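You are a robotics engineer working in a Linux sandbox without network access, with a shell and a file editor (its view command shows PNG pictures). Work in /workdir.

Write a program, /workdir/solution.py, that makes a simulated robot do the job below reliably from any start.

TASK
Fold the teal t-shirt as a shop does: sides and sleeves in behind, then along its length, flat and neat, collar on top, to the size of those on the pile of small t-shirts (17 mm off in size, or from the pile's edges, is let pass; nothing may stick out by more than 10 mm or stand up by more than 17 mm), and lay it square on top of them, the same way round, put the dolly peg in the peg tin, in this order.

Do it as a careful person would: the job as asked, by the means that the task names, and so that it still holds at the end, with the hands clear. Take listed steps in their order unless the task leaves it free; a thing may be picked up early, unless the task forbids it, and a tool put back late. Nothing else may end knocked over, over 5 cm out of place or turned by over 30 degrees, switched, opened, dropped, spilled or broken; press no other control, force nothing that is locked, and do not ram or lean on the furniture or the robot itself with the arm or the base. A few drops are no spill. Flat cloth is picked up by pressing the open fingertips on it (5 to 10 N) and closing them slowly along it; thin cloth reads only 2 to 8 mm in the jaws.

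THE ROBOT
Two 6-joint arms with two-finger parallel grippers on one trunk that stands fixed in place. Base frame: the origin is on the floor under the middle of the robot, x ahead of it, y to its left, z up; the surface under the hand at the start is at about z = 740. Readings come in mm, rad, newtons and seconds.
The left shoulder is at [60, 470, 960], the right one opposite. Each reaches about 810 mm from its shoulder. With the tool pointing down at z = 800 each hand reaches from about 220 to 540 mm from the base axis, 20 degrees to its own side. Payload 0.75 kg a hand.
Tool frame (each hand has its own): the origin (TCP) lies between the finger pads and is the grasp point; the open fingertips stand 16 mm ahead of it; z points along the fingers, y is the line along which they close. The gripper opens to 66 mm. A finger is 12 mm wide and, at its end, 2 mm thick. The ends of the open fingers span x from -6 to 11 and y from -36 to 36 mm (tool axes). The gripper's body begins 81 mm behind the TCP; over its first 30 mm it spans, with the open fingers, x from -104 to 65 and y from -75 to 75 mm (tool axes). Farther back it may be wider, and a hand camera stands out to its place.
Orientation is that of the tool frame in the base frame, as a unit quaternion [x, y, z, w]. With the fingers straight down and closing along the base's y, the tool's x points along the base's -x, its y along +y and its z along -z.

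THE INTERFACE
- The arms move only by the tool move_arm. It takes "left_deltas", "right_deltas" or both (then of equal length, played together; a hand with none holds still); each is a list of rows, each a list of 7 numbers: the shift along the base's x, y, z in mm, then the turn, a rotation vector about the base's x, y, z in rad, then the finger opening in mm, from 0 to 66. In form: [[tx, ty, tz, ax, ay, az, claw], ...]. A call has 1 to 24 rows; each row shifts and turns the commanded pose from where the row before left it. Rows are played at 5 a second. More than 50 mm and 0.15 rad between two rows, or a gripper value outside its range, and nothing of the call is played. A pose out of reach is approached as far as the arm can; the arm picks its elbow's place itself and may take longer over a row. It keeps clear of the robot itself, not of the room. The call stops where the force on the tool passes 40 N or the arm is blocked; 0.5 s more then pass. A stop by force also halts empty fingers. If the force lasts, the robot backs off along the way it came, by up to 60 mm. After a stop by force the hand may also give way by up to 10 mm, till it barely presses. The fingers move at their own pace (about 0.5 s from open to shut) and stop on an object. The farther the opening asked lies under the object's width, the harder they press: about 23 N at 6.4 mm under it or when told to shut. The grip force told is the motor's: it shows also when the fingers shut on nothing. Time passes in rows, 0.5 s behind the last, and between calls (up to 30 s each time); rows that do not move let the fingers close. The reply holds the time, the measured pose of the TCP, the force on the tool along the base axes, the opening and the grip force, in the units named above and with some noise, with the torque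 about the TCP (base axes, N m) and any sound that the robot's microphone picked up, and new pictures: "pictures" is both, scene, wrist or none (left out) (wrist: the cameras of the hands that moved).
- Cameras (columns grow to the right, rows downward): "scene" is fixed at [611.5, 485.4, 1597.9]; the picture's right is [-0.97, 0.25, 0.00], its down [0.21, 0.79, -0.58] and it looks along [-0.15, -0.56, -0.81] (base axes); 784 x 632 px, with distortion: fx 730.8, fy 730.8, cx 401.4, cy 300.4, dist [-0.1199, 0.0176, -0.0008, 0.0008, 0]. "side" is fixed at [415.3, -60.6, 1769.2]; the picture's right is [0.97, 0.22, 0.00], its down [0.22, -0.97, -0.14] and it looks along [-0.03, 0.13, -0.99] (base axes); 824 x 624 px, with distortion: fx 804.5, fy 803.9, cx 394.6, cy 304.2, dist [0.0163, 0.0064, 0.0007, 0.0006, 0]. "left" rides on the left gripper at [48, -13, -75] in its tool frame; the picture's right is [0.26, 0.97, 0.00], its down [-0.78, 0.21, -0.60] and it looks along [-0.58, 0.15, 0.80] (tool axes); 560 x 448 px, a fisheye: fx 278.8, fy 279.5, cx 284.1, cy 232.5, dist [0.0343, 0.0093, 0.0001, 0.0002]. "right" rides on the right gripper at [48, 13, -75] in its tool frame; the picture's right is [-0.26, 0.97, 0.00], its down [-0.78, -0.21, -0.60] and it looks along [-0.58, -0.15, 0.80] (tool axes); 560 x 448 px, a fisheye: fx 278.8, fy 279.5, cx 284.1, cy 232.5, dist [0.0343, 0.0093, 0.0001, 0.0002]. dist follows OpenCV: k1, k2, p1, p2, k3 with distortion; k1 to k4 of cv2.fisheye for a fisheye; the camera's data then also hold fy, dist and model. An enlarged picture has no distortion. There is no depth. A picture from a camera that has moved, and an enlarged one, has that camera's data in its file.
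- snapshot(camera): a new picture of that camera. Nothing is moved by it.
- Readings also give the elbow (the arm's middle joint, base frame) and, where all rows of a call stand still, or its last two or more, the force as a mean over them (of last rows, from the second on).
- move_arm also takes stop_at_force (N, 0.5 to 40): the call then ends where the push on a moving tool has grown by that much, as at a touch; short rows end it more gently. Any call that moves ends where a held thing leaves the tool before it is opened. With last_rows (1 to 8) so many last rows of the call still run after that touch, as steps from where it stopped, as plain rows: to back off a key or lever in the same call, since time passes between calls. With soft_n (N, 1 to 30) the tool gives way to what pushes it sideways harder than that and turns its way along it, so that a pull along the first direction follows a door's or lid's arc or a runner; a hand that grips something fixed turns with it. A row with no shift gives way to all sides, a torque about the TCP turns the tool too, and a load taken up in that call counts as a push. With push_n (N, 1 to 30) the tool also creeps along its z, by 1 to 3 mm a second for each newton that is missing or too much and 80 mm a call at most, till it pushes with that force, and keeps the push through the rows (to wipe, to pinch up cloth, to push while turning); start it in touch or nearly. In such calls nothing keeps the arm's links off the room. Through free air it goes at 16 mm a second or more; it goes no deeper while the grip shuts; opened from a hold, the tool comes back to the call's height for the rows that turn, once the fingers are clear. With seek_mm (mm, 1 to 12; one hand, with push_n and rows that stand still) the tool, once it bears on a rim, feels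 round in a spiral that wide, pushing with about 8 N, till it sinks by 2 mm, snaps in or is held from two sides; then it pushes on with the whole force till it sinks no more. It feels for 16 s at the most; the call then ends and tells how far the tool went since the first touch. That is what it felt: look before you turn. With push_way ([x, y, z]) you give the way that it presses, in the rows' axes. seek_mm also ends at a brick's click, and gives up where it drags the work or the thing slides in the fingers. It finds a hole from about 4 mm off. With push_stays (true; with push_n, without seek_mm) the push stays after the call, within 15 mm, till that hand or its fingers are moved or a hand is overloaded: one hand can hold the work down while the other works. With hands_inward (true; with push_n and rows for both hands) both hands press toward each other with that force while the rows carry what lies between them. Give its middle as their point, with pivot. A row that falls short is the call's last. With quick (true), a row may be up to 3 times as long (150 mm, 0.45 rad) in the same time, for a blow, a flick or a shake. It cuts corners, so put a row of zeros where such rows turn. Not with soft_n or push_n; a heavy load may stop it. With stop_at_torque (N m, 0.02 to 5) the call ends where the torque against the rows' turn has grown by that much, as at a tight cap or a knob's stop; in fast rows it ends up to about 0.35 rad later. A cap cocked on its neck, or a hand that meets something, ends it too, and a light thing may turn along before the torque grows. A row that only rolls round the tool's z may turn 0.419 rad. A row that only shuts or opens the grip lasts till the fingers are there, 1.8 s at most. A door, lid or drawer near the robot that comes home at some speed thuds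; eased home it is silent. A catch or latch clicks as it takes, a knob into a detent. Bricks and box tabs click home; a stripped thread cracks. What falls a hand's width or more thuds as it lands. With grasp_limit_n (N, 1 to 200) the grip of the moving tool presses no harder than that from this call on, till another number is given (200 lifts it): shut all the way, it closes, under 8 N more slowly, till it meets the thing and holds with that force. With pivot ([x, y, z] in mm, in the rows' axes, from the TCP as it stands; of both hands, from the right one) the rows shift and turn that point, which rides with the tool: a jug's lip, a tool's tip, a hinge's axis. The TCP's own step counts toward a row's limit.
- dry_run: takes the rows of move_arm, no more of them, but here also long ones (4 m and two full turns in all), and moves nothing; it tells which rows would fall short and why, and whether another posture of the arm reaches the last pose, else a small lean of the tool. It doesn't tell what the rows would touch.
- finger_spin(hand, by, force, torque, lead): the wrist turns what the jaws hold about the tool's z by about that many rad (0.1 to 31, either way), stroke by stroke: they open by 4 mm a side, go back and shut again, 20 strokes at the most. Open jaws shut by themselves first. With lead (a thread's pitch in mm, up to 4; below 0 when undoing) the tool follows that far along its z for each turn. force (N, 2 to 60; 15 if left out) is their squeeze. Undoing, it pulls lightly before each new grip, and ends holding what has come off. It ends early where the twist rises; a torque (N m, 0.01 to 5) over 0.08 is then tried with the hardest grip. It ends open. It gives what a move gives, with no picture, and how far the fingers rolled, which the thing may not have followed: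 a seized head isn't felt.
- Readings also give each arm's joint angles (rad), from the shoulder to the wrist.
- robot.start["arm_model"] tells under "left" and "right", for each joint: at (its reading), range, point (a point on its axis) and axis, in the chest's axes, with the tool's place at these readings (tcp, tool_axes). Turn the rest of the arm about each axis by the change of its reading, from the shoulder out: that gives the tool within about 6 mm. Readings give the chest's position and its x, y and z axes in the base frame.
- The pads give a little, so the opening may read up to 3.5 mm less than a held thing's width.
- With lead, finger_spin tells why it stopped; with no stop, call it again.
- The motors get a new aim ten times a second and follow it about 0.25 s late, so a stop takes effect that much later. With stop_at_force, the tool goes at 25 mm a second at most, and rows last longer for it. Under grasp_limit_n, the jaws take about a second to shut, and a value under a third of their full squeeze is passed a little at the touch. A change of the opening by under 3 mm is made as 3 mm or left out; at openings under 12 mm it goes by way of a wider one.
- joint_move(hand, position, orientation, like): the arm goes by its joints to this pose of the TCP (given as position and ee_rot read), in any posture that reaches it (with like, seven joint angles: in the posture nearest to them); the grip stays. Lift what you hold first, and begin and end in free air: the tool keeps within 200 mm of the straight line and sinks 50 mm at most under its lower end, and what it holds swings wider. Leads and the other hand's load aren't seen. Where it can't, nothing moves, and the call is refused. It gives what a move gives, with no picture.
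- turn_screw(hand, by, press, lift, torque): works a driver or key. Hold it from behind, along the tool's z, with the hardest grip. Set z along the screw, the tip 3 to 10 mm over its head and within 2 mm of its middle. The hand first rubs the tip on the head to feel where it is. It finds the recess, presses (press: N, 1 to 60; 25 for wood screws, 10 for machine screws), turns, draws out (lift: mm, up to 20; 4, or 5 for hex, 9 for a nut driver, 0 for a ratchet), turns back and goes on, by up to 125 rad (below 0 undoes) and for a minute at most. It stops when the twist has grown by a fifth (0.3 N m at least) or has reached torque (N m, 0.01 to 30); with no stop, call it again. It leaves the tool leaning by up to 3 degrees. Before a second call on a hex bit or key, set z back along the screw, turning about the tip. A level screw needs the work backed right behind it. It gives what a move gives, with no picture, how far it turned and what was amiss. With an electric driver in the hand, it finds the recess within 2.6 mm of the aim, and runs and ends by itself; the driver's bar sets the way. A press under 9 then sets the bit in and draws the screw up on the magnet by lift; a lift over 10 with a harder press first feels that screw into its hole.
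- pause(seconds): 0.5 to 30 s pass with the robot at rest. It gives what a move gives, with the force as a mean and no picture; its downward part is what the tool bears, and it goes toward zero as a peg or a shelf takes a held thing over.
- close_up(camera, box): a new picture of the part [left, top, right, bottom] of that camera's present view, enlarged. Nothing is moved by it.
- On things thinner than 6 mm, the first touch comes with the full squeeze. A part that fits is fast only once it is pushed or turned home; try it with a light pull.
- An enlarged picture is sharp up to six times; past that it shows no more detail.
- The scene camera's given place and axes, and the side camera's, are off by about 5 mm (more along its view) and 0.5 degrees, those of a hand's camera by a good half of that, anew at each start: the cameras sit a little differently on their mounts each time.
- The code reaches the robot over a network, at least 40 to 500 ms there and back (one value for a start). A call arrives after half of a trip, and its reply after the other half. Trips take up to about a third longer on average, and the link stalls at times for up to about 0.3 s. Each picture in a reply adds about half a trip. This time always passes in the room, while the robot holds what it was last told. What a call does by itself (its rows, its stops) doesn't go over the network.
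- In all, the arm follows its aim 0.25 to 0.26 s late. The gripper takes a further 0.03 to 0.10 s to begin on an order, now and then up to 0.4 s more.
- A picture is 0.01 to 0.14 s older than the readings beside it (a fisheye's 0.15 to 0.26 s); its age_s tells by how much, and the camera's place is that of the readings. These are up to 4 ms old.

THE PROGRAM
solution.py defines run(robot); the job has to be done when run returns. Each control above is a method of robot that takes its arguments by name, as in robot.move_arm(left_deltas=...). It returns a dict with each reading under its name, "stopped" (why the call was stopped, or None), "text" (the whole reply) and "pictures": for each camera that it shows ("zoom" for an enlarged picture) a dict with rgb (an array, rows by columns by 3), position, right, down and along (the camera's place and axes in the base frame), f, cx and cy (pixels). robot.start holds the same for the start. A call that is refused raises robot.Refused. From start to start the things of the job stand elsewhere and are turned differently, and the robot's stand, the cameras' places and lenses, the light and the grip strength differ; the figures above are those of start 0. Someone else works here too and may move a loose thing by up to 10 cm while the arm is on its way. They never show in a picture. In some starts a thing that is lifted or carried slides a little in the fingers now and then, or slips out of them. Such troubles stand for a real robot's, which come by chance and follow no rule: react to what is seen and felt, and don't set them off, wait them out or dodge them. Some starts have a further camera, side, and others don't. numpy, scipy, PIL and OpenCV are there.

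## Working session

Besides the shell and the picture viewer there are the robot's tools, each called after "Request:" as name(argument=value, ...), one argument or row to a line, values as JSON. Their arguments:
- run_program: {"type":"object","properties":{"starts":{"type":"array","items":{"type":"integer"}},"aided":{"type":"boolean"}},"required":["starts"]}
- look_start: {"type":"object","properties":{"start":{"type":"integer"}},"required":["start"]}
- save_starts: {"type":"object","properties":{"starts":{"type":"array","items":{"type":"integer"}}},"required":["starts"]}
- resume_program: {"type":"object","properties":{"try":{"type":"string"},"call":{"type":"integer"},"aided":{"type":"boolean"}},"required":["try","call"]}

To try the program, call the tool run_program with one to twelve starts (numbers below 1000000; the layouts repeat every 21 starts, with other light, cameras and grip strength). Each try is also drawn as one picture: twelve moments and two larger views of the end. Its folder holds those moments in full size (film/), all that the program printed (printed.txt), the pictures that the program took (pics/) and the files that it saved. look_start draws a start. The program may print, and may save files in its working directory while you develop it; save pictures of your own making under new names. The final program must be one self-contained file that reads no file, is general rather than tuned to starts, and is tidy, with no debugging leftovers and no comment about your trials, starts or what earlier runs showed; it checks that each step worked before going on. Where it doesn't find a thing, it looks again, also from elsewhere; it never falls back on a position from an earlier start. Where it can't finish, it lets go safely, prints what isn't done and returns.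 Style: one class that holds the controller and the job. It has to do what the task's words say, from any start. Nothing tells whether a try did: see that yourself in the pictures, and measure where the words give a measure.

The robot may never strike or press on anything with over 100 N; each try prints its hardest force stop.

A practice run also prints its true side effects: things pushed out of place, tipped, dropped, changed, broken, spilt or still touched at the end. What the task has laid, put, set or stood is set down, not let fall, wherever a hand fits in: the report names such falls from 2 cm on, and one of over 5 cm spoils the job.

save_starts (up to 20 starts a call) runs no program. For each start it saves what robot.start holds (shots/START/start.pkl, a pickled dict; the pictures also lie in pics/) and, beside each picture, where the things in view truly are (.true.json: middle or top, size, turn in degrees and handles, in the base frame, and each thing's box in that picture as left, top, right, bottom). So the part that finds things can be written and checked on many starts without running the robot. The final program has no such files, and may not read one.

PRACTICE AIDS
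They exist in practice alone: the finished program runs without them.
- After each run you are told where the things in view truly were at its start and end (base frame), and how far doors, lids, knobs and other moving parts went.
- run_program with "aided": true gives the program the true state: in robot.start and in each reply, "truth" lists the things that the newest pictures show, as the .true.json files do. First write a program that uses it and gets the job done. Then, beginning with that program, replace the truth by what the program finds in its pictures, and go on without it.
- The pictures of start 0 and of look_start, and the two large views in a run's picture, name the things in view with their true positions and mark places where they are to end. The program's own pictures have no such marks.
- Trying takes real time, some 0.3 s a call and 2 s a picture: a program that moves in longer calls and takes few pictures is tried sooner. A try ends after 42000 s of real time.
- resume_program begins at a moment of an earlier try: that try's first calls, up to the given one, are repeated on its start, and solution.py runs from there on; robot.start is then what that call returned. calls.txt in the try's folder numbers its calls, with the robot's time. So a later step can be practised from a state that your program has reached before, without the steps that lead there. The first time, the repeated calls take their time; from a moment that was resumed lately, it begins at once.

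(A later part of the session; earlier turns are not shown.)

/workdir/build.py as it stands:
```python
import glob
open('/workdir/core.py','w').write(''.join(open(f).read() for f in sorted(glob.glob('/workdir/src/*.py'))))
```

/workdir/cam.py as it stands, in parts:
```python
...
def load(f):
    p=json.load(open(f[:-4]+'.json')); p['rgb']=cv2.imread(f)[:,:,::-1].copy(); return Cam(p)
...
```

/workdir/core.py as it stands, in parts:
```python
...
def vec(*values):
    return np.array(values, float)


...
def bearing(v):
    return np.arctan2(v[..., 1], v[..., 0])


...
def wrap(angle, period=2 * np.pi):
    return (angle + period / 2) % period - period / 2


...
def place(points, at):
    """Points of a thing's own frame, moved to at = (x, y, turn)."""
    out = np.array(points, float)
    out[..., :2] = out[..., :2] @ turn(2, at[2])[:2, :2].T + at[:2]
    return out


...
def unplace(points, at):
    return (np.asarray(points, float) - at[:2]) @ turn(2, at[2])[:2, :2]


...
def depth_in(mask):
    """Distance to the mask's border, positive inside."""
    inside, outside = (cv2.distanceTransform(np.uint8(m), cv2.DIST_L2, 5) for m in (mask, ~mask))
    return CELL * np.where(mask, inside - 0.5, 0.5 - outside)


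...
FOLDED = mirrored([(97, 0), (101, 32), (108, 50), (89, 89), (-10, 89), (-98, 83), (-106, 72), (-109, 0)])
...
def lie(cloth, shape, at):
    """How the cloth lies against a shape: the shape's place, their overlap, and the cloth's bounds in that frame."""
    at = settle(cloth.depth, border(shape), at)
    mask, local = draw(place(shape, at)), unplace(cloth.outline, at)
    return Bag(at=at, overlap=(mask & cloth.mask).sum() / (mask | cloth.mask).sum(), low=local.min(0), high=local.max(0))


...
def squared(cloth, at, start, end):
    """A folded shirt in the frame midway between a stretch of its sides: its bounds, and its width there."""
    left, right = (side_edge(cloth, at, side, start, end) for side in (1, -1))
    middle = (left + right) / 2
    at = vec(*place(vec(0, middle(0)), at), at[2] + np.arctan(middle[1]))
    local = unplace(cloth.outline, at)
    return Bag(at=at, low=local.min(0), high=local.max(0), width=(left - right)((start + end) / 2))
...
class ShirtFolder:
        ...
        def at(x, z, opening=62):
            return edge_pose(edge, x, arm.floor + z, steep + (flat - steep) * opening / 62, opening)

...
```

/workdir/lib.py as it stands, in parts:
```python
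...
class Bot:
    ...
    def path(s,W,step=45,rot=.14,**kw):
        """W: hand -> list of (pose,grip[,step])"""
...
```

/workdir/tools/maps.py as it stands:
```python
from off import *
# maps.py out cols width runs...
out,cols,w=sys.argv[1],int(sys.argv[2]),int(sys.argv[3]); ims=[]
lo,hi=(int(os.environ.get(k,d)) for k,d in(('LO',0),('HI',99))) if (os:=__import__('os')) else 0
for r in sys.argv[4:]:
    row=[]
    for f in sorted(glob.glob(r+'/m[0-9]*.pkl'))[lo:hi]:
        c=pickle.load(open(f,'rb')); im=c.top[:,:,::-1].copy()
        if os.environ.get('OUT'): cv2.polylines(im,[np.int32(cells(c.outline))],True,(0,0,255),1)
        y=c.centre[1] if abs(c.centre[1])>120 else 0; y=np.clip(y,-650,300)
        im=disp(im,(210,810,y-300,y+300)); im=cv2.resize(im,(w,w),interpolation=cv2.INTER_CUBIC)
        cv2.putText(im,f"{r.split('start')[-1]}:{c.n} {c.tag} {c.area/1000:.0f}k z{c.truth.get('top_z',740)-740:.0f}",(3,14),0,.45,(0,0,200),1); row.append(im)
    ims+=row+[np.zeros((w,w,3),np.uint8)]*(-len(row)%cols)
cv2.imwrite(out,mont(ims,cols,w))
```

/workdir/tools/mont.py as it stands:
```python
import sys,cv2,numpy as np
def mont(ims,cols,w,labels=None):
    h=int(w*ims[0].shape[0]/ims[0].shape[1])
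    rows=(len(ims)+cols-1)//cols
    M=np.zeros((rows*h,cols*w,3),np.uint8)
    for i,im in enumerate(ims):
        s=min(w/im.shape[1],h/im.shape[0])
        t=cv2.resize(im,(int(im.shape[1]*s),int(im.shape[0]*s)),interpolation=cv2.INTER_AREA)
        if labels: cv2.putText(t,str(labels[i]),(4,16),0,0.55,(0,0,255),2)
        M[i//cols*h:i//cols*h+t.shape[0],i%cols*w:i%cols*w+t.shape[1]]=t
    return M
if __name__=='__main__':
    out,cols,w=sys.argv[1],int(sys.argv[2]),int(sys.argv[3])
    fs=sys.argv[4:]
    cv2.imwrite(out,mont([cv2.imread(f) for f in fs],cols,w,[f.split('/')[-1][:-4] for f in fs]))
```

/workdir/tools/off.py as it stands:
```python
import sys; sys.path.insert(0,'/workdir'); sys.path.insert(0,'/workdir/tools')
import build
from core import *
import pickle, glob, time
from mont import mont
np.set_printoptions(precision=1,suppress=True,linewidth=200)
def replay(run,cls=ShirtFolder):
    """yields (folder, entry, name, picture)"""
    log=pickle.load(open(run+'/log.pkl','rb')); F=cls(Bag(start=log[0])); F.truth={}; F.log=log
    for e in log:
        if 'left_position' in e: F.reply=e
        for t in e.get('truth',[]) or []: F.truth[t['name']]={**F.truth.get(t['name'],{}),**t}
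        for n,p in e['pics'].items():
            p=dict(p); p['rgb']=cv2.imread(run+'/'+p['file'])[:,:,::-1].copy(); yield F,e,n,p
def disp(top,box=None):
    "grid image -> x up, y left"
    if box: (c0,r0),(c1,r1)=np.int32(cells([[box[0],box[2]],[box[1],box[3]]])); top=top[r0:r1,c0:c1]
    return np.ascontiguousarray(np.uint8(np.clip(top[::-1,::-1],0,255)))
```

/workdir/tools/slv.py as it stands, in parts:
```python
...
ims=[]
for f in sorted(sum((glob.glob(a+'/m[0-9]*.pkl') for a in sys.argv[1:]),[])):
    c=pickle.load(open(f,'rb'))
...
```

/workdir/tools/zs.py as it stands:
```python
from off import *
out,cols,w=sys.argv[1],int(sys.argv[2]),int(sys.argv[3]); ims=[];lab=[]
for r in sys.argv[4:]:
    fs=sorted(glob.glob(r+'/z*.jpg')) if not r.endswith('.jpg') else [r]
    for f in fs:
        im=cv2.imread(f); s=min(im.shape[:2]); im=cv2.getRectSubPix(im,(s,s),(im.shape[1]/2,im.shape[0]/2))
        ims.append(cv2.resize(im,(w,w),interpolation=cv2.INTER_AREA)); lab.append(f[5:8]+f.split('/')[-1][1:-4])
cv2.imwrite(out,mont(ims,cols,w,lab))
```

View /workdir/view/z1.png

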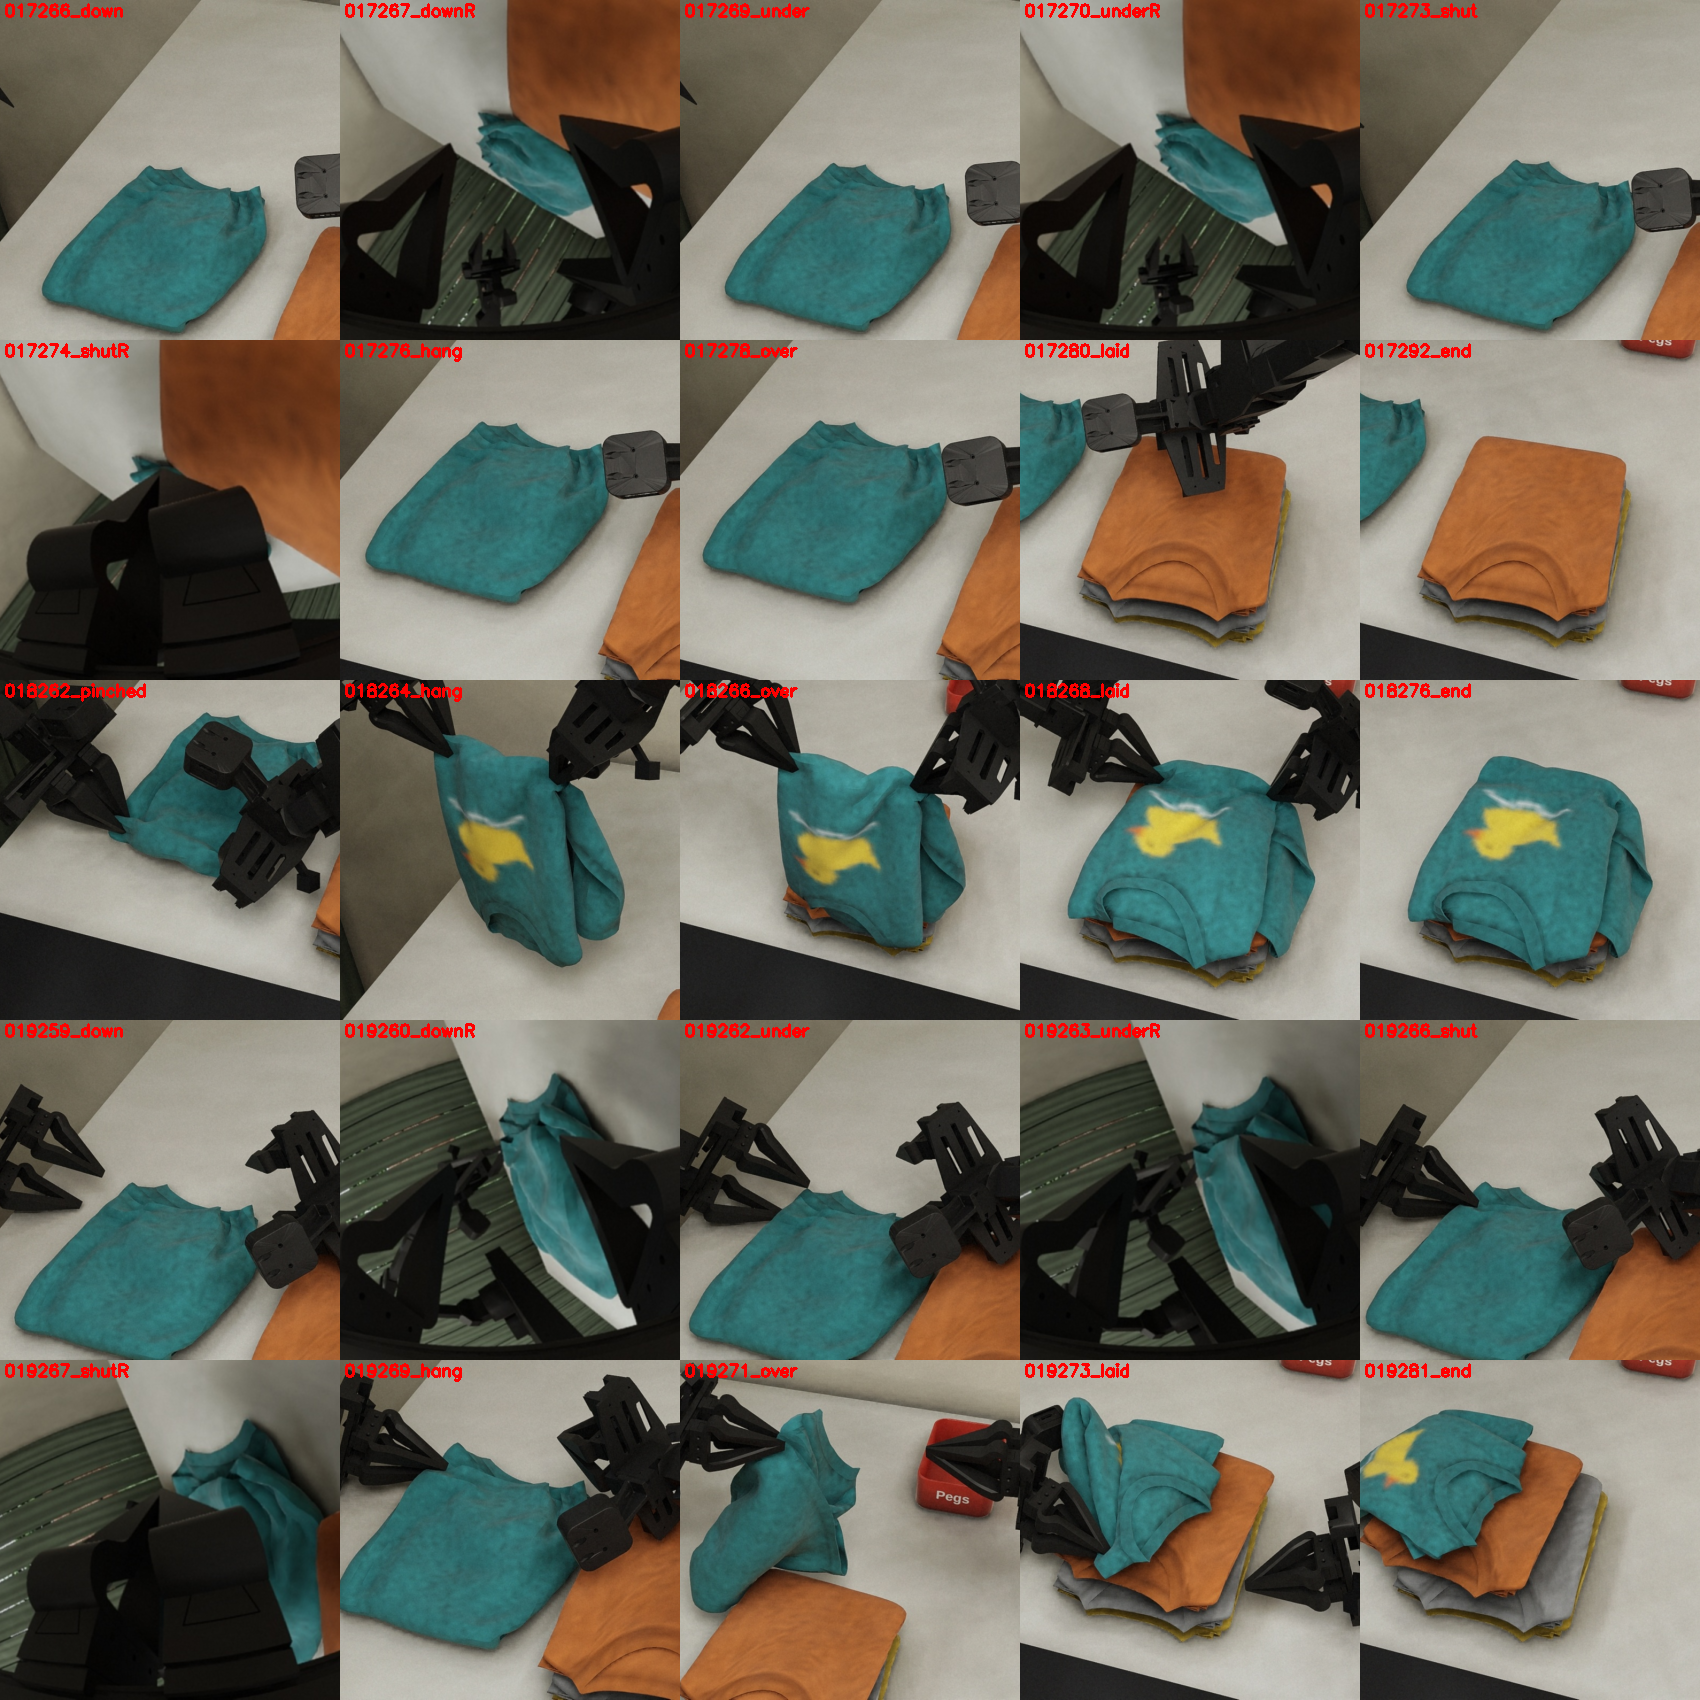

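View /workdir/view/z2.png

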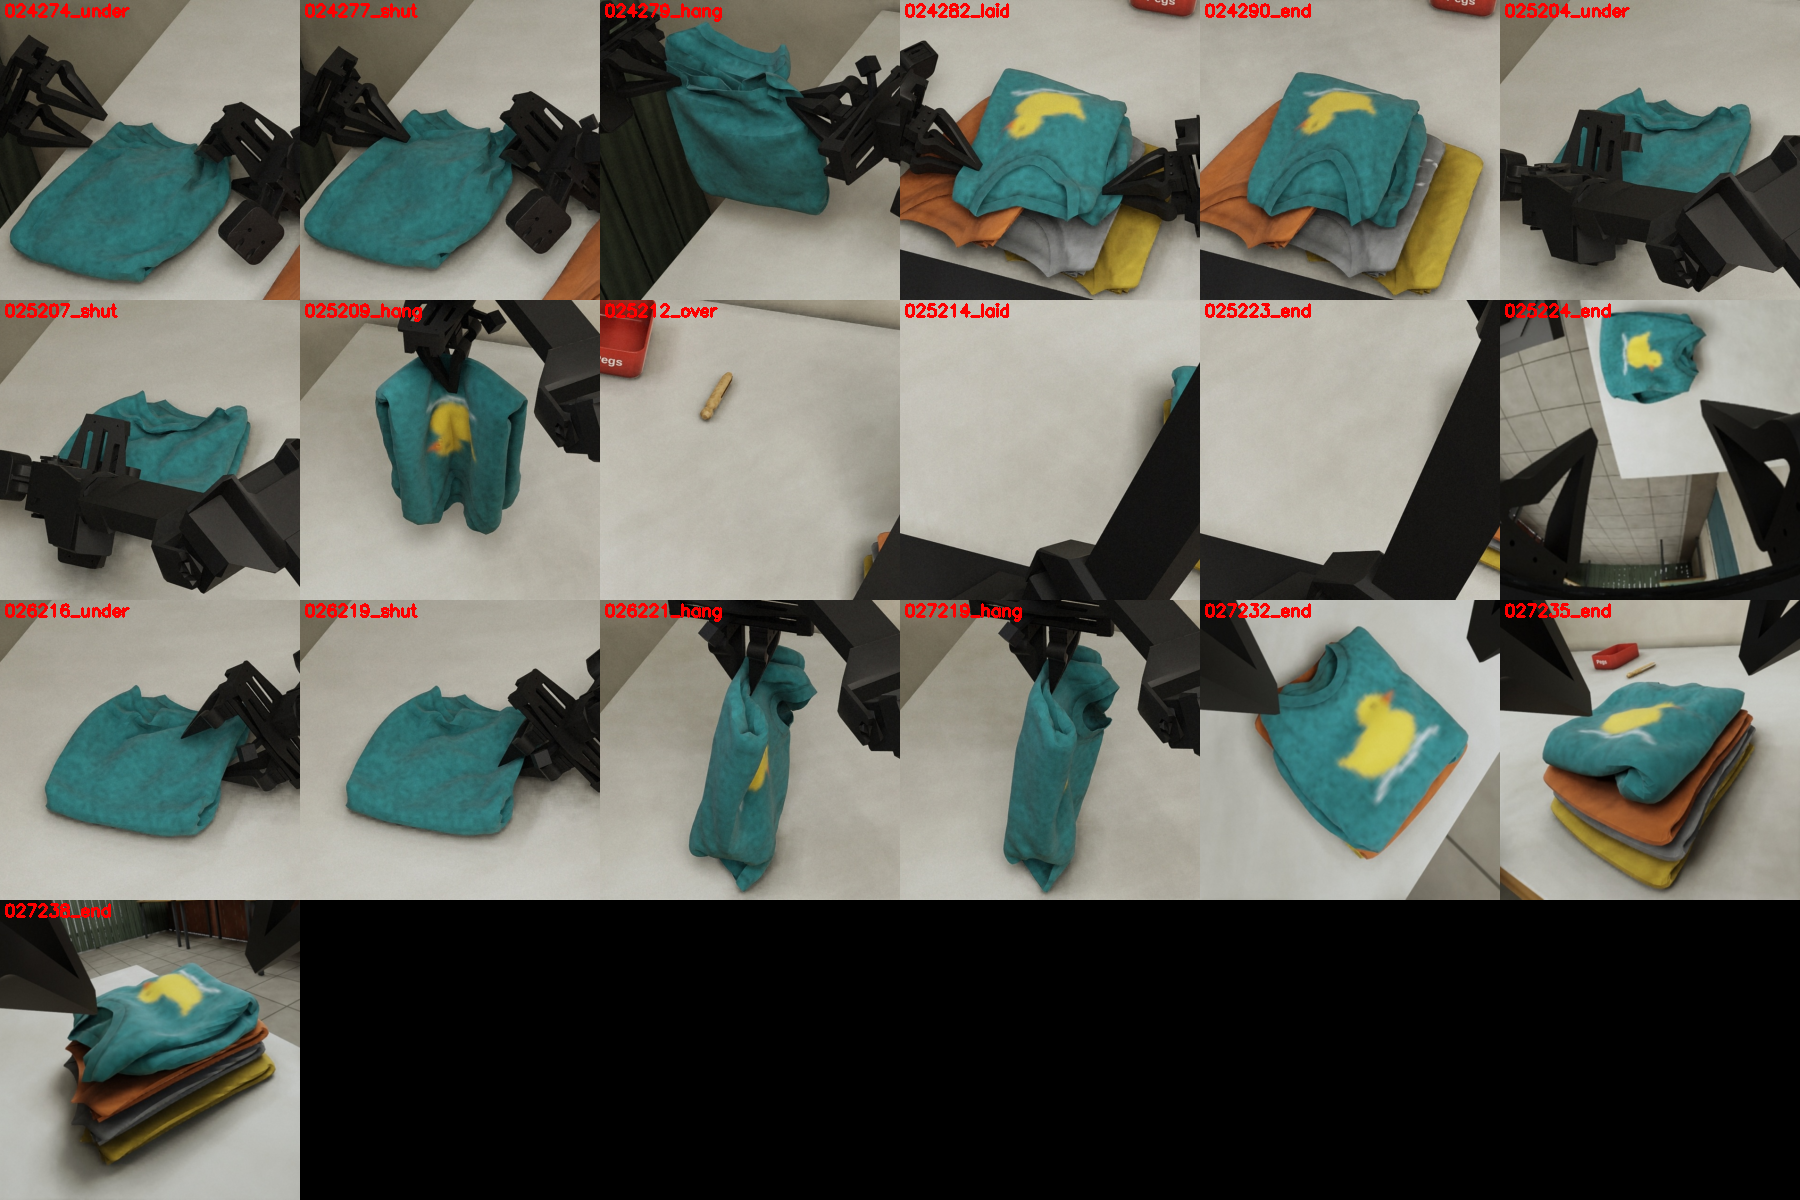

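```bash
cd /workdir && for r in runs/028*; do echo $r $(grep '^==' $r/out.txt | awk '{printf "%s:%.0f ",substr($2,1,2),$NF-740}'); done; python - <<'E'
import pickle,sys
sys.path.insert(0,'/workdir')
from core import *
log=pickle.load(open('runs/028_start66/log.pkl','rb'))
for e in log[::-1]:
    t=[t for t in e.get('truth',[]) or [] if 'shirt' in t['name']]
    if len(t)>1:
        for x in t[:2]: print(x)
        print([x for x in t if 'teal' in x['name']])
        break
E
rm -f view/m1.png; LO=2 python tools/maps.py view/m1.png 9 220 runs/028_start62 runs/028_start66 runs/028_start70 runs/028_start72 runs/028_start80 runs/028_start65
```

```text
runs/028_start62 sp:73 sp:31 sp:24 sp:27 sp:29 ch:32 ch:52 ch:62 ch:61 on:119
runs/028_start63 sp:73 sp:44 sp:37 sp:25 sp:25 sp:23 ch:53 ch:50 ch:50 ch:50 ch:50
runs/028_start64 sp:73 sp:63 sp:47 sp:58 sp:23 sp:32 sp:31 sp:23 sp:31 sp:24 sp:33 sp:27 ch:36 ch:46 ch:43 ch:44 on:104
runs/028_start65 sp:73 sp:66 sp:45 sp:28 sp:28 sp:30 sp:25 ch:32 ch:48 ch:48 ch:42 on:110
runs/028_start66 sp:73 sp:65 sp:38 sp:27 sp:26 sp:33 sp:24 ch:31 ch:41 ch:52 ch:49 on:112
runs/028_start67 sp:73 sp:38 sp:27 sp:32 sp:24 sp:24 ch:29 ch:43 ch:50 ch:45 on:106
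runs/028_start69 sp:73 sp:33 sp:27 sp:27 sp:24 sp:30 sp:22 ch:30 ch:49 ch:49 ch:49 ch:49
runs/028_start70 sp:73 sp:33 sp:32 sp:32 sp:22 sp:23 ch:38 ch:49 ch:51 ch:51 on:117
runs/028_start72 sp:73 sp:67 sp:47 sp:27 sp:28 sp:31 sp:25 ch:36 ch:46 ch:56 ch:56 on:119
runs/028_start77 sp:73 sp:67 sp:37 sp:29 sp:30 sp:24 sp:26 ch:42 ch:43 ch:43 ch:43 ch:43
runs/028_start79 sp:73 sp:67 sp:37 sp:29 sp:28 sp:39 sp:28 ch:37 ch:39 ch:48 ch:39 on:106
runs/028_start80 sp:73 sp:67 sp:39 sp:32 sp:32 sp:29 sp:29 sp:23 ch:31 ch:47 ch:48 ch:47 on:112
{'name': 'teal t-shirt', 'centre': [534.0, -643.0, 818.0], 'corners': [[489.0, -752.0, 817.0], [681.0, -671.0, 814.0], [569.0, -535.0, 825.0], [413.0, -633.0, 830.0]], 'top_z': 852.0, 'own_corners': [[582.0, -565.0, 809.0], [619.0, -639.0, 818.0], [570.0, -565.0, 811.0], [519.0, -572.0, 822.0]], 'lies_open': 0.25, 'neck': [629.0, -596.0, 820.0]}
{'name': 'folded orange t-shirt', 'centre': [540.0, -644.0, 792.0], 'size': [189.0, 229.0, 21.0], 'yaw': -59.0, 'tilt': 0, 'foot_top_z': [782.0, 802.0]}
[{'name': 'teal t-shirt', 'centre': [534.0, -643.0, 818.0], 'corners': [[489.0, -752.0, 817.0], [681.0, -671.0, 814.0], [569.0, -535.0, 825.0], [413.0, -633.0, 830.0]], 'top_z': 852.0, 'own_corners': [[582.0, -565.0, 809.0], [619.0, -639.0, 818.0], [570.0, -565.0, 811.0], [519.0, -572.0, 822.0]], 'lies_open': 0.25, 'neck': [629.0, -596.0, 820.0]}]
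```

View /workdir/view/m1.png

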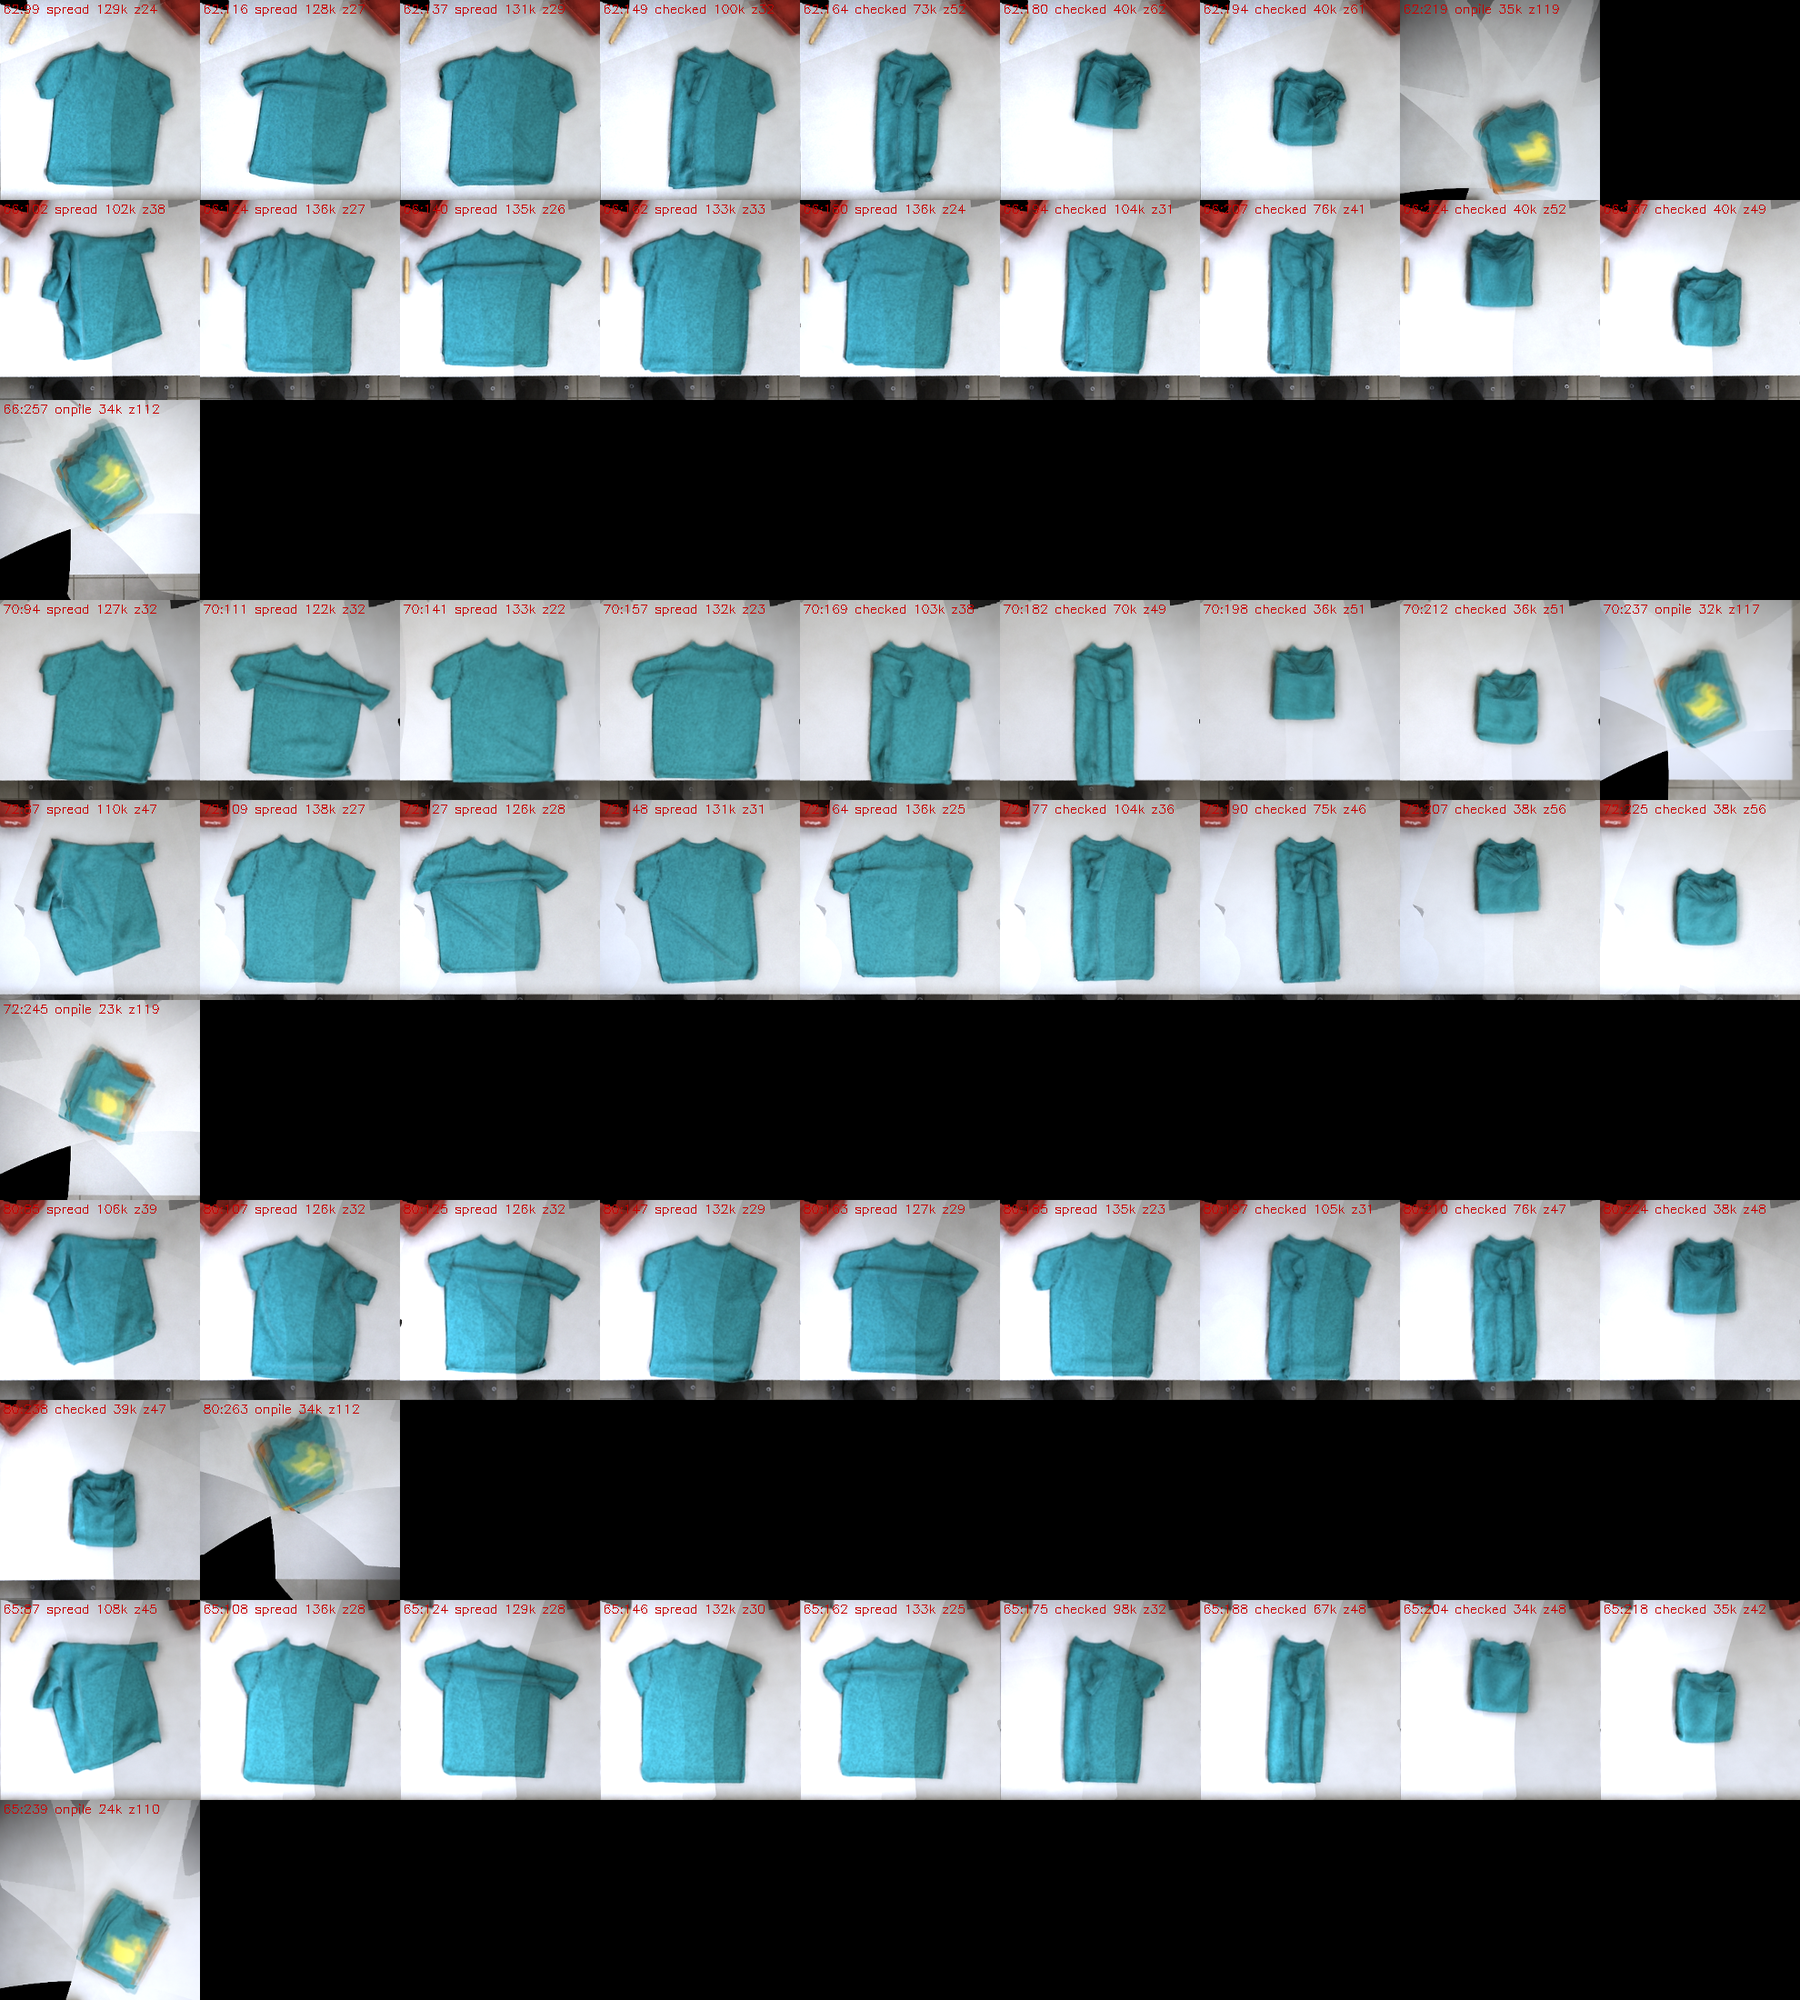

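```bash
cd /workdir && cat tools/off.py | head -40; cat > tools/xfer.py <<'E'
from off import *
import re
def truth_at(log,n,name):
    for e in log[::-1]:
        if e['n']<=n:
            for t in e.get('truth',[]) or []:
                if t['name']==name: return t
for r in sys.argv[1:]:
    fs=sorted(glob.glob(r+'/m[0-9]*.pkl')); ms=[pickle.load(open(f,'rb')) for f in fs]
    on=[i for i,m in enumerate(ms) if m.tag=='onpile']
    if not on: continue
    log=pickle.load(open(r+'/log.pkl','rb')); a,b=ms[on[0]-1],ms[on[0]]
    a.depth=depth_in(a.mask); f=lie(a,FOLDED,vec(*a.centre,0)); f=squared(a,f.at,-85,65); A=vec(*place(vec((f.low[0]+f.high[0])/2,0),f.at),f.at[2])
    est=next(e for e in log[::-1] if e['n']<=b.n)['things']['pile']
    o0,o1=truth_at(log,a.n+6,'folded orange t-shirt'),truth_at(log,10**6,'folded orange t-shirt')
    T=vec(*o1['centre'][:2],np.radians(o1['yaw']+90))
    def loc(t,at,m=1): 
        c=unplace(np.array(t['corners'])[:,:2],at)*vec(1,m); c=c[np.argsort(bearing(c))]
        return f"com {unplace(t['centre'][:2],at).round()*vec(1,m)} neck {unplace(t['neck'][:2],at).round()*vec(1,m)} corners {c.round().astype(int).tolist()}"
    print(r[-8:],'pile err',unplace(est[:2],T).round(),round(np.degrees(wrap(est[2]-T[2])),1),'slab moved',np.subtract(o1['centre'],o0['centre'])[:2],o1['yaw']-o0['yaw'],'size',(f.high-f.low).round(),round(f.width))
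    print('   before',loc(a.truth,A,-1),a.truth['centre'][2]-740,a.truth['top_z']-740); print('   after ',loc(b.truth,T),b.truth['centre'][2]-802,b.truth['top_z']-802)
E
python tools/xfer.py runs/028*; rm -f view/z1.png; python tools/zs.py view/z1.png 3 600 runs/026*/z*under.jpg runs/026*/z*shut.jpg runs/026*/z*hang.jpg
```

```text
import sys; sys.path.insert(0,'/workdir'); sys.path.insert(0,'/workdir/tools')
import build
from core import *
import pickle, glob, time
from mont import mont
np.set_printoptions(precision=1,suppress=True,linewidth=200)
def replay(run,cls=ShirtFolder):
    """yields (folder, entry, name, picture)"""
    log=pickle.load(open(run+'/log.pkl','rb')); F=cls(Bag(start=log[0])); F.truth={}; F.log=log
    for e in log:
        if 'left_position' in e: F.reply=e
        for t in e.get('truth',[]) or []: F.truth[t['name']]={**F.truth.get(t['name'],{}),**t}
        for n,p in e['pics'].items():
            p=dict(p); p['rgb']=cv2.imread(run+'/'+p['file'])[:,:,::-1].copy(); yield F,e,n,p
def disp(top,box=None):
    "grid image -> x up, y left"
    if box: (c0,r0),(c1,r1)=np.int32(cells([[box[0],box[2]],[box[1],box[3]]])); top=top[r0:r1,c0:c1]
    return np.ascontiguousarray(np.uint8(np.clip(top[::-1,::-1],0,255)))
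_start62 pile err [ 8. -1.] 4.0 slab moved [0. 5.] -3.0 size [230. 214.] 193
   before com [-10.   0.] neck [108. -16.] corners [[-106, -84], [115, -71], [87, 91], [-86, 93]] 13.0 61.0
   after  com [-8. -5.] neck [104. -28.] corners [[-105, -74], [102, -103], [82, 70], [-84, 66]] 18.0 57.0
_start64 pile err [-5. -6.] 0.9 slab moved [1. 4.] 0.0 size [226. 214.] 205
   before com [-13.   0.] neck [109.  -1.] corners [[-100, -93], [108, -80], [102, 77], [-107, 85]] 13.0 44.0
   after  com [-7. -3.] neck [106.  -1.] corners [[-88, -93], [107, -98], [65, 96], [-111, 66]] 15.0 42.0
_start65 pile err [-1.  1.] 0.5 slab moved [1. 0.] 0.0 size [213. 178.] 172
   before com [-10.  -3.] neck [ 98. -15.] corners [[-101, -76], [112, -69], [99, 72], [-97, 80]] 13.0 42.0
   after  com [-17.   3.] neck [ 89. -38.] corners [[-107, -72], [98, -70], [97, 81], [-103, 73]] 19.0 48.0
_start66 pile err [ 12. -12.] 1.8 slab moved [-4.  5.] 0.0 size [228. 197.] 190
   before com [-21.  10.] neck [96.  7.] corners [[-113, -80], [86, -83], [79, 101], [-112, 90]] 12.0 49.0
   after  com [-5.  4.] neck [101.  -5.] corners [[-99, -66], [107, -96], [81, 78], [-103, 75]] 16.0 50.0
_start67 pile err [ -2. -10.] 2.0 slab moved [-4. 10.] -1.0 size [216. 191.] 185
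   before com [-8. -2.] neck [98.  6.] corners [[-101, -84], [90, -92], [97, 84], [-89, 82]] 13.0 45.0
   after  com [-9. -1.] neck [92.  1.] corners [[-103, -77], [90, -87], [95, 85], [-88, 84]] 15.0 44.0
_start70 pile err [-2. -4.] 1.1 slab moved [-1.  4.] 0.0 size [216. 184.] 180
   before com [-5.  3.] neck [103.  14.] corners [[-88, -89], [89, -82], [107, 81], [-96, 82]] 13.0 51.0
   after  com [-9.  2.] neck [ 81. -16.] corners [[-98, -71], [90, -92], [88, 59], [-101, 78]] 16.0 55.0
_start72 pile err [ 1. -2.] 1.1 slab moved [0. 0.] 0.0 size [219. 189.] 184
   before com [-14.  -0.] neck [96. -2.] corners [[-108, -84], [89, -86], [91, 84], [-103, 84]] 13.0 56.0
   after  com [-23.   8.] neck [ 72. -23.] corners [[-94, -83], [76, -79], [85, 67], [-108, 72]] 19.0 57.0
_start79 pile err [ 6. -3.] 0.7 slab moved [0. 1.] 0.0 size [222. 191.] 181
   before com [-19.   4.] neck [91. -4.] corners [[-113, -85], [75, -88], [69, 91], [-106, 85]] 13.0 39.0
   after  com [-13.  -8.] neck [ 84. -33.] corners [[-81, -107], [85, -101], [74, 96], [-104, 71]] 19.0 44.0
_start80 pile err [0. 1.] 1.3 slab moved [0. 0.] 0.0 size [224. 192.] 187
   before com [-10.   1.] neck [106.   4.] corners [[-95, -95], [92, -87], [105, 82], [-106, 83]] 13.0 47.0
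   after  com [-15.  -5.] neck [ 87. -19.] corners [[-101, -75], [74, -115], [90, 62], [-110, 75]] 17.0 50.0
```

View /workdir/view/z1.png

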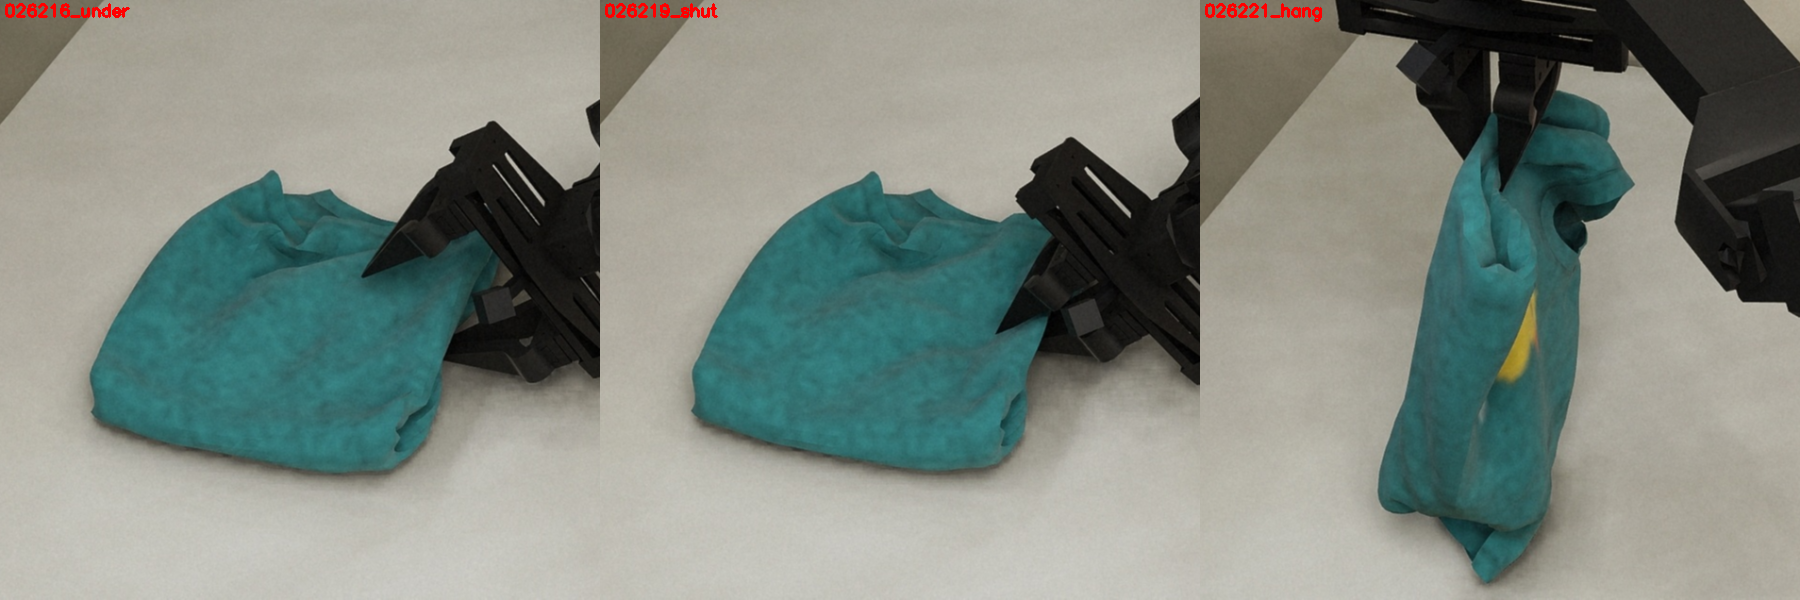

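```bash
cd /workdir && grep -n 'stack\|scoop\|PILE\|^SQ' runs/028_start80/out.txt | cut -c1-170 | tail -14; grep -n 'stack\|scoop' runs/028_start67/out.txt | cut -c1-170 | tail -9; sed -n '236,250p' runs/028_start80/calls.txt | cut -c1-120; python - <<'E'
import pickle,sys,collections
sys.path.insert(0,'/workdir')
from core import *
for s in (80,67):
    log=pickle.load(open(f'runs/028_start{s}/log.pkl','rb'))
    d=collections.Counter()
    for e in log: d[e['call'][0]]+=e['dt']
    print(d,[e['time_s'] for e in log if 'time_s' in e][-1])
E
awk '/^#/{split($2,a,"/"); sub("real=","",$4); t[a[1]]+=$4; n[a[1]]++} END{for(k in t) print k,n[k],t[k]}' runs/028_start67/out.txt
```

```text
162:SQ [266.6 -15.2] 0.2 [ -0.7 -95.2] [425.4  90.9] size [426.1 186.1] width 179.6
183:SQ [480.4 -13.8] 0.3 [-110.5  -96.1] [113.2  96.1] size [223.8 192.2] width 186.9
187:PILE [ 606.1 -592.1] 25.3 [([606.0, -593.0], 24), ([616.0, -595.0], 25), ([608.0, -592.0], 23)]
188:#248 scoop/travel t=457.6 real=2 r:[ 505. -302.  986.] t0.9 e=[  23. -198.  192.] Fz=4 g=62.0
189:#249 scoop/travel t=460.8 real=2 r:[ 482. -100.  794.] t0.9 e=[-1.  4. -0.] Fz=3 g=62.0
190:#250 stack/scoop t=462.1 real=1 r:[ 482. -101.  766.] t0.9 e=[-0.  3.  1.] Fz=9 g=61.6
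191:#251 stack/scoop t=463.9 real=13 r:[482. -69. 767.] t0.9 e=[-0.  0. -2.] Fz=3 g=62.0
192:#252 stack/scoop t=465.7 real=44 r:[483. -71. 749.] t0.8 e=[1. 4. 5.] Fz=8 g=8.2
193:#253 job/stack t=469.8 real=108 r:[ 478. -235.  993.] t-0.8 e=[-182.  471.    1.] Fz=1 g=7.0
194:#254 job/stack t=473.6 real=96 r:[ 659. -704.  990.] t-0.8 e=[-1.  3. -2.] Fz=-3 g=6.6
195:#255 job/stack t=477.2 real=90 r:[ 580. -537.  813.] t-1.2 e=[ 0. -0.  1.] Fz=6 g=7.0
196:#256 job/stack t=480.9 real=64 r:[ 561. -496.  907.] t-1.2 e=[-1.  2.  1.] Fz=-4 g=24.2
204:SQ [ 602.2 -600.5] 14.1 [-111.5  -91.1] [107.3  99.4] size [218.8 190.5] width 176.3
166:#222 scoop/travel t=401.5 real=2 r:[ 456. -322.  994.] t0.9 e=[ -19. -214.  198.] Fz=6 g=61.9
167:#223 scoop/travel t=404.7 real=2 r:[ 474. -109.  795.] t0.9 e=[-2. -0. -1.] Fz=4 g=61.9
168:#224 stack/scoop t=405.9 real=1 r:[ 476. -108.  770.] t0.9 e=[0. 1. 3.] Fz=10 g=61.6
169:#225 stack/scoop t=407.6 real=17 r:[477. -74. 770.] t0.9 e=[-1.  0. -2.] Fz=5 g=61.9
170:#226 stack/scoop t=409.4 real=48 r:[479. -76. 752.] t0.8 e=[1. 3. 5.] Fz=9 g=7.5
171:#227 job/stack t=413.2 real=97 r:[ 441. -220.  991.] t0.0 e=[-67. 475.   0.] Fz=3 g=6.9
172:#228 job/stack t=416.8 real=91 r:[ 508. -695.  989.] t0.0 e=[-1.  0. -1.] Fz=-5 g=6.9
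173:#229 job/stack t=420.4 real=108 r:[ 435. -525.  812.] t-1.2 e=[-1. -2.  0.] Fz=6 g=6.8
174:#230 job/stack t=423.6 real=48 r:[ 419. -483.  905.] t-1.2 e=[-0.  1. -1.] Fz=-6 g=23.7
236 441.8 s snapshot
237 441.9 s snapshot
238 442.2 s snapshot
239 443.1 s snapshot
240 443.4 s close_up
241 448.2 s move_arm
242 448.3 s snapshot
243 450.5 s move_arm
244 450.7 s snapshot
245 453.8 s move_arm
246 453.9 s snapshot
247 454.1 s snapshot
248 457.6 s move_arm
249 460.8 s move_arm
250 462.1 s move_arm
Counter({'move_arm': 3535.5142567157745, 'snapshot': 132.84595823287964, 'joint_move': 1.9152402877807617, 'start': 0}) 566.2
Counter({'move_arm': 3424.3612463474274, 'snapshot': 111.88534736633301, 'joint_move': 1.8319995403289795, 'start': 0}) 496.2
carry 15 23
survey 1 2
fold_side 5 84
lay 24 1302
fold_over 7 541
bring 10 26
stack 3 66
fold_hem 2 49
job 5 346
pinch 14 51
scoop 2 4
slide 4 167
pull_sleeves 11 350
pull_taut 17 277
look_from 49 133
```

```bash
cd /workdir && ls runs/025*/ | tail -22 | tr '\n' ' '; grep -v '^#' runs/025*/out.txt | cut -c1-330 | tail -5; python - <<'E'
import cv2,glob,numpy as np
fs=sorted(glob.glob('/workdir/runs/025*/p2*_right.jpg'))[-3:]
ims=[]
for f in fs:
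    im=cv2.imread(f); h=cv2.cvtColor(im,cv2.COLOR_BGR2HSV); m=(abs(h[...,0].astype(int)-90)<12)&(h[...,1]>90); y,x=np.nonzero(m)
    ims.append(cv2.resize(cv2.getRectSubPix(im,(230,230),(np.median(x),np.median(y))),(500,500),interpolation=cv2.INTER_CUBIC))
cv2.imwrite('/workdir/view/z2.png',np.hstack(ims))
E
for r in runs/028*; do echo $r $(grep '^FIT.*sleeve' $r/out.txt | sed 's/\[[^]]*\]//g' | awk '{printf "%s/%d ",$3,$6/100}'); done
```

```text
m198.pkl m222.pkl out.txt p000_zoom.jpg p195_left.jpg p196_right.jpg p197_scene.jpg p198_side.jpg p203_scene.jpg p218_right.jpg p220_right.jpg p222_right.jpg pics printed.txt solution.py z204_under.jpg z207_shut.jpg z209_hang.jpg z212_over.jpg z214_laid.jpg z223_end.jpg z224_end.jpg opt -1.5707963267948966 -1 0.5999999999999994 4.913748947574001
opt -1.5707963267948966 1 0.5999999999999994 32.81479880493432
floor 740.5809335905342 740.5378230389551
==  onpile n=222 area=39768 hid=0.00 duck=1064 [[461.0, -620.0, 804.0], [450.0, -753.0, 813.0], [385.0, -638.0, 816.0], [345.0, -679.0, 807.0]] [469.0, -680.0, 804.0] 0.28 857.0
FIT onpile [ 371.5 -678.1] -5 0.869 [-109.5 -117. ] [114.   93.9]
runs/028_start62 0.231/0 0.757/17 0.906/50 0.892/61 0.907/62
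runs/028_start63 0.234/0 0.699/7 0.871/32 0.829/62 0.907/46 0.902/66
runs/028_start64 0.261/0 0.297/0 0.418/0 0.701/16 0.606/106 0.734/62 0.907/41 0.906/55 0.910/29 0.904/45 0.901/30 0.926/54
runs/028_start65 0.233/0 0.257/0 0.767/25 0.922/50 0.888/67 0.909/40 0.915/59
runs/028_start66 0.246/0 0.264/0 0.720/5 0.929/65 0.909/80 0.919/37 0.937/61
runs/028_start67 0.237/0 0.727/11 0.878/37 0.859/54 0.921/44 0.921/60
runs/028_start69 0.232/0 0.815/35 0.936/54 0.877/55 0.938/56 0.878/62 0.934/54
runs/028_start70 0.230/0 0.768/30 0.877/36 0.836/58 0.920/46 0.909/65
runs/028_start72 0.239/0 0.249/0 0.783/12 0.941/60 0.878/61 0.914/41 0.928/60
runs/028_start77 0.234/0 0.247/0 0.748/23 0.897/30 0.861/47 0.917/50 0.914/60
runs/028_start79 0.237/0 0.248/0 0.723/7 0.913/50 0.851/60 0.922/34 0.911/58
runs/028_start80 0.241/0 0.255/0 0.749/13 0.881/32 0.879/65 0.910/47 0.894/55 0.929/58
```

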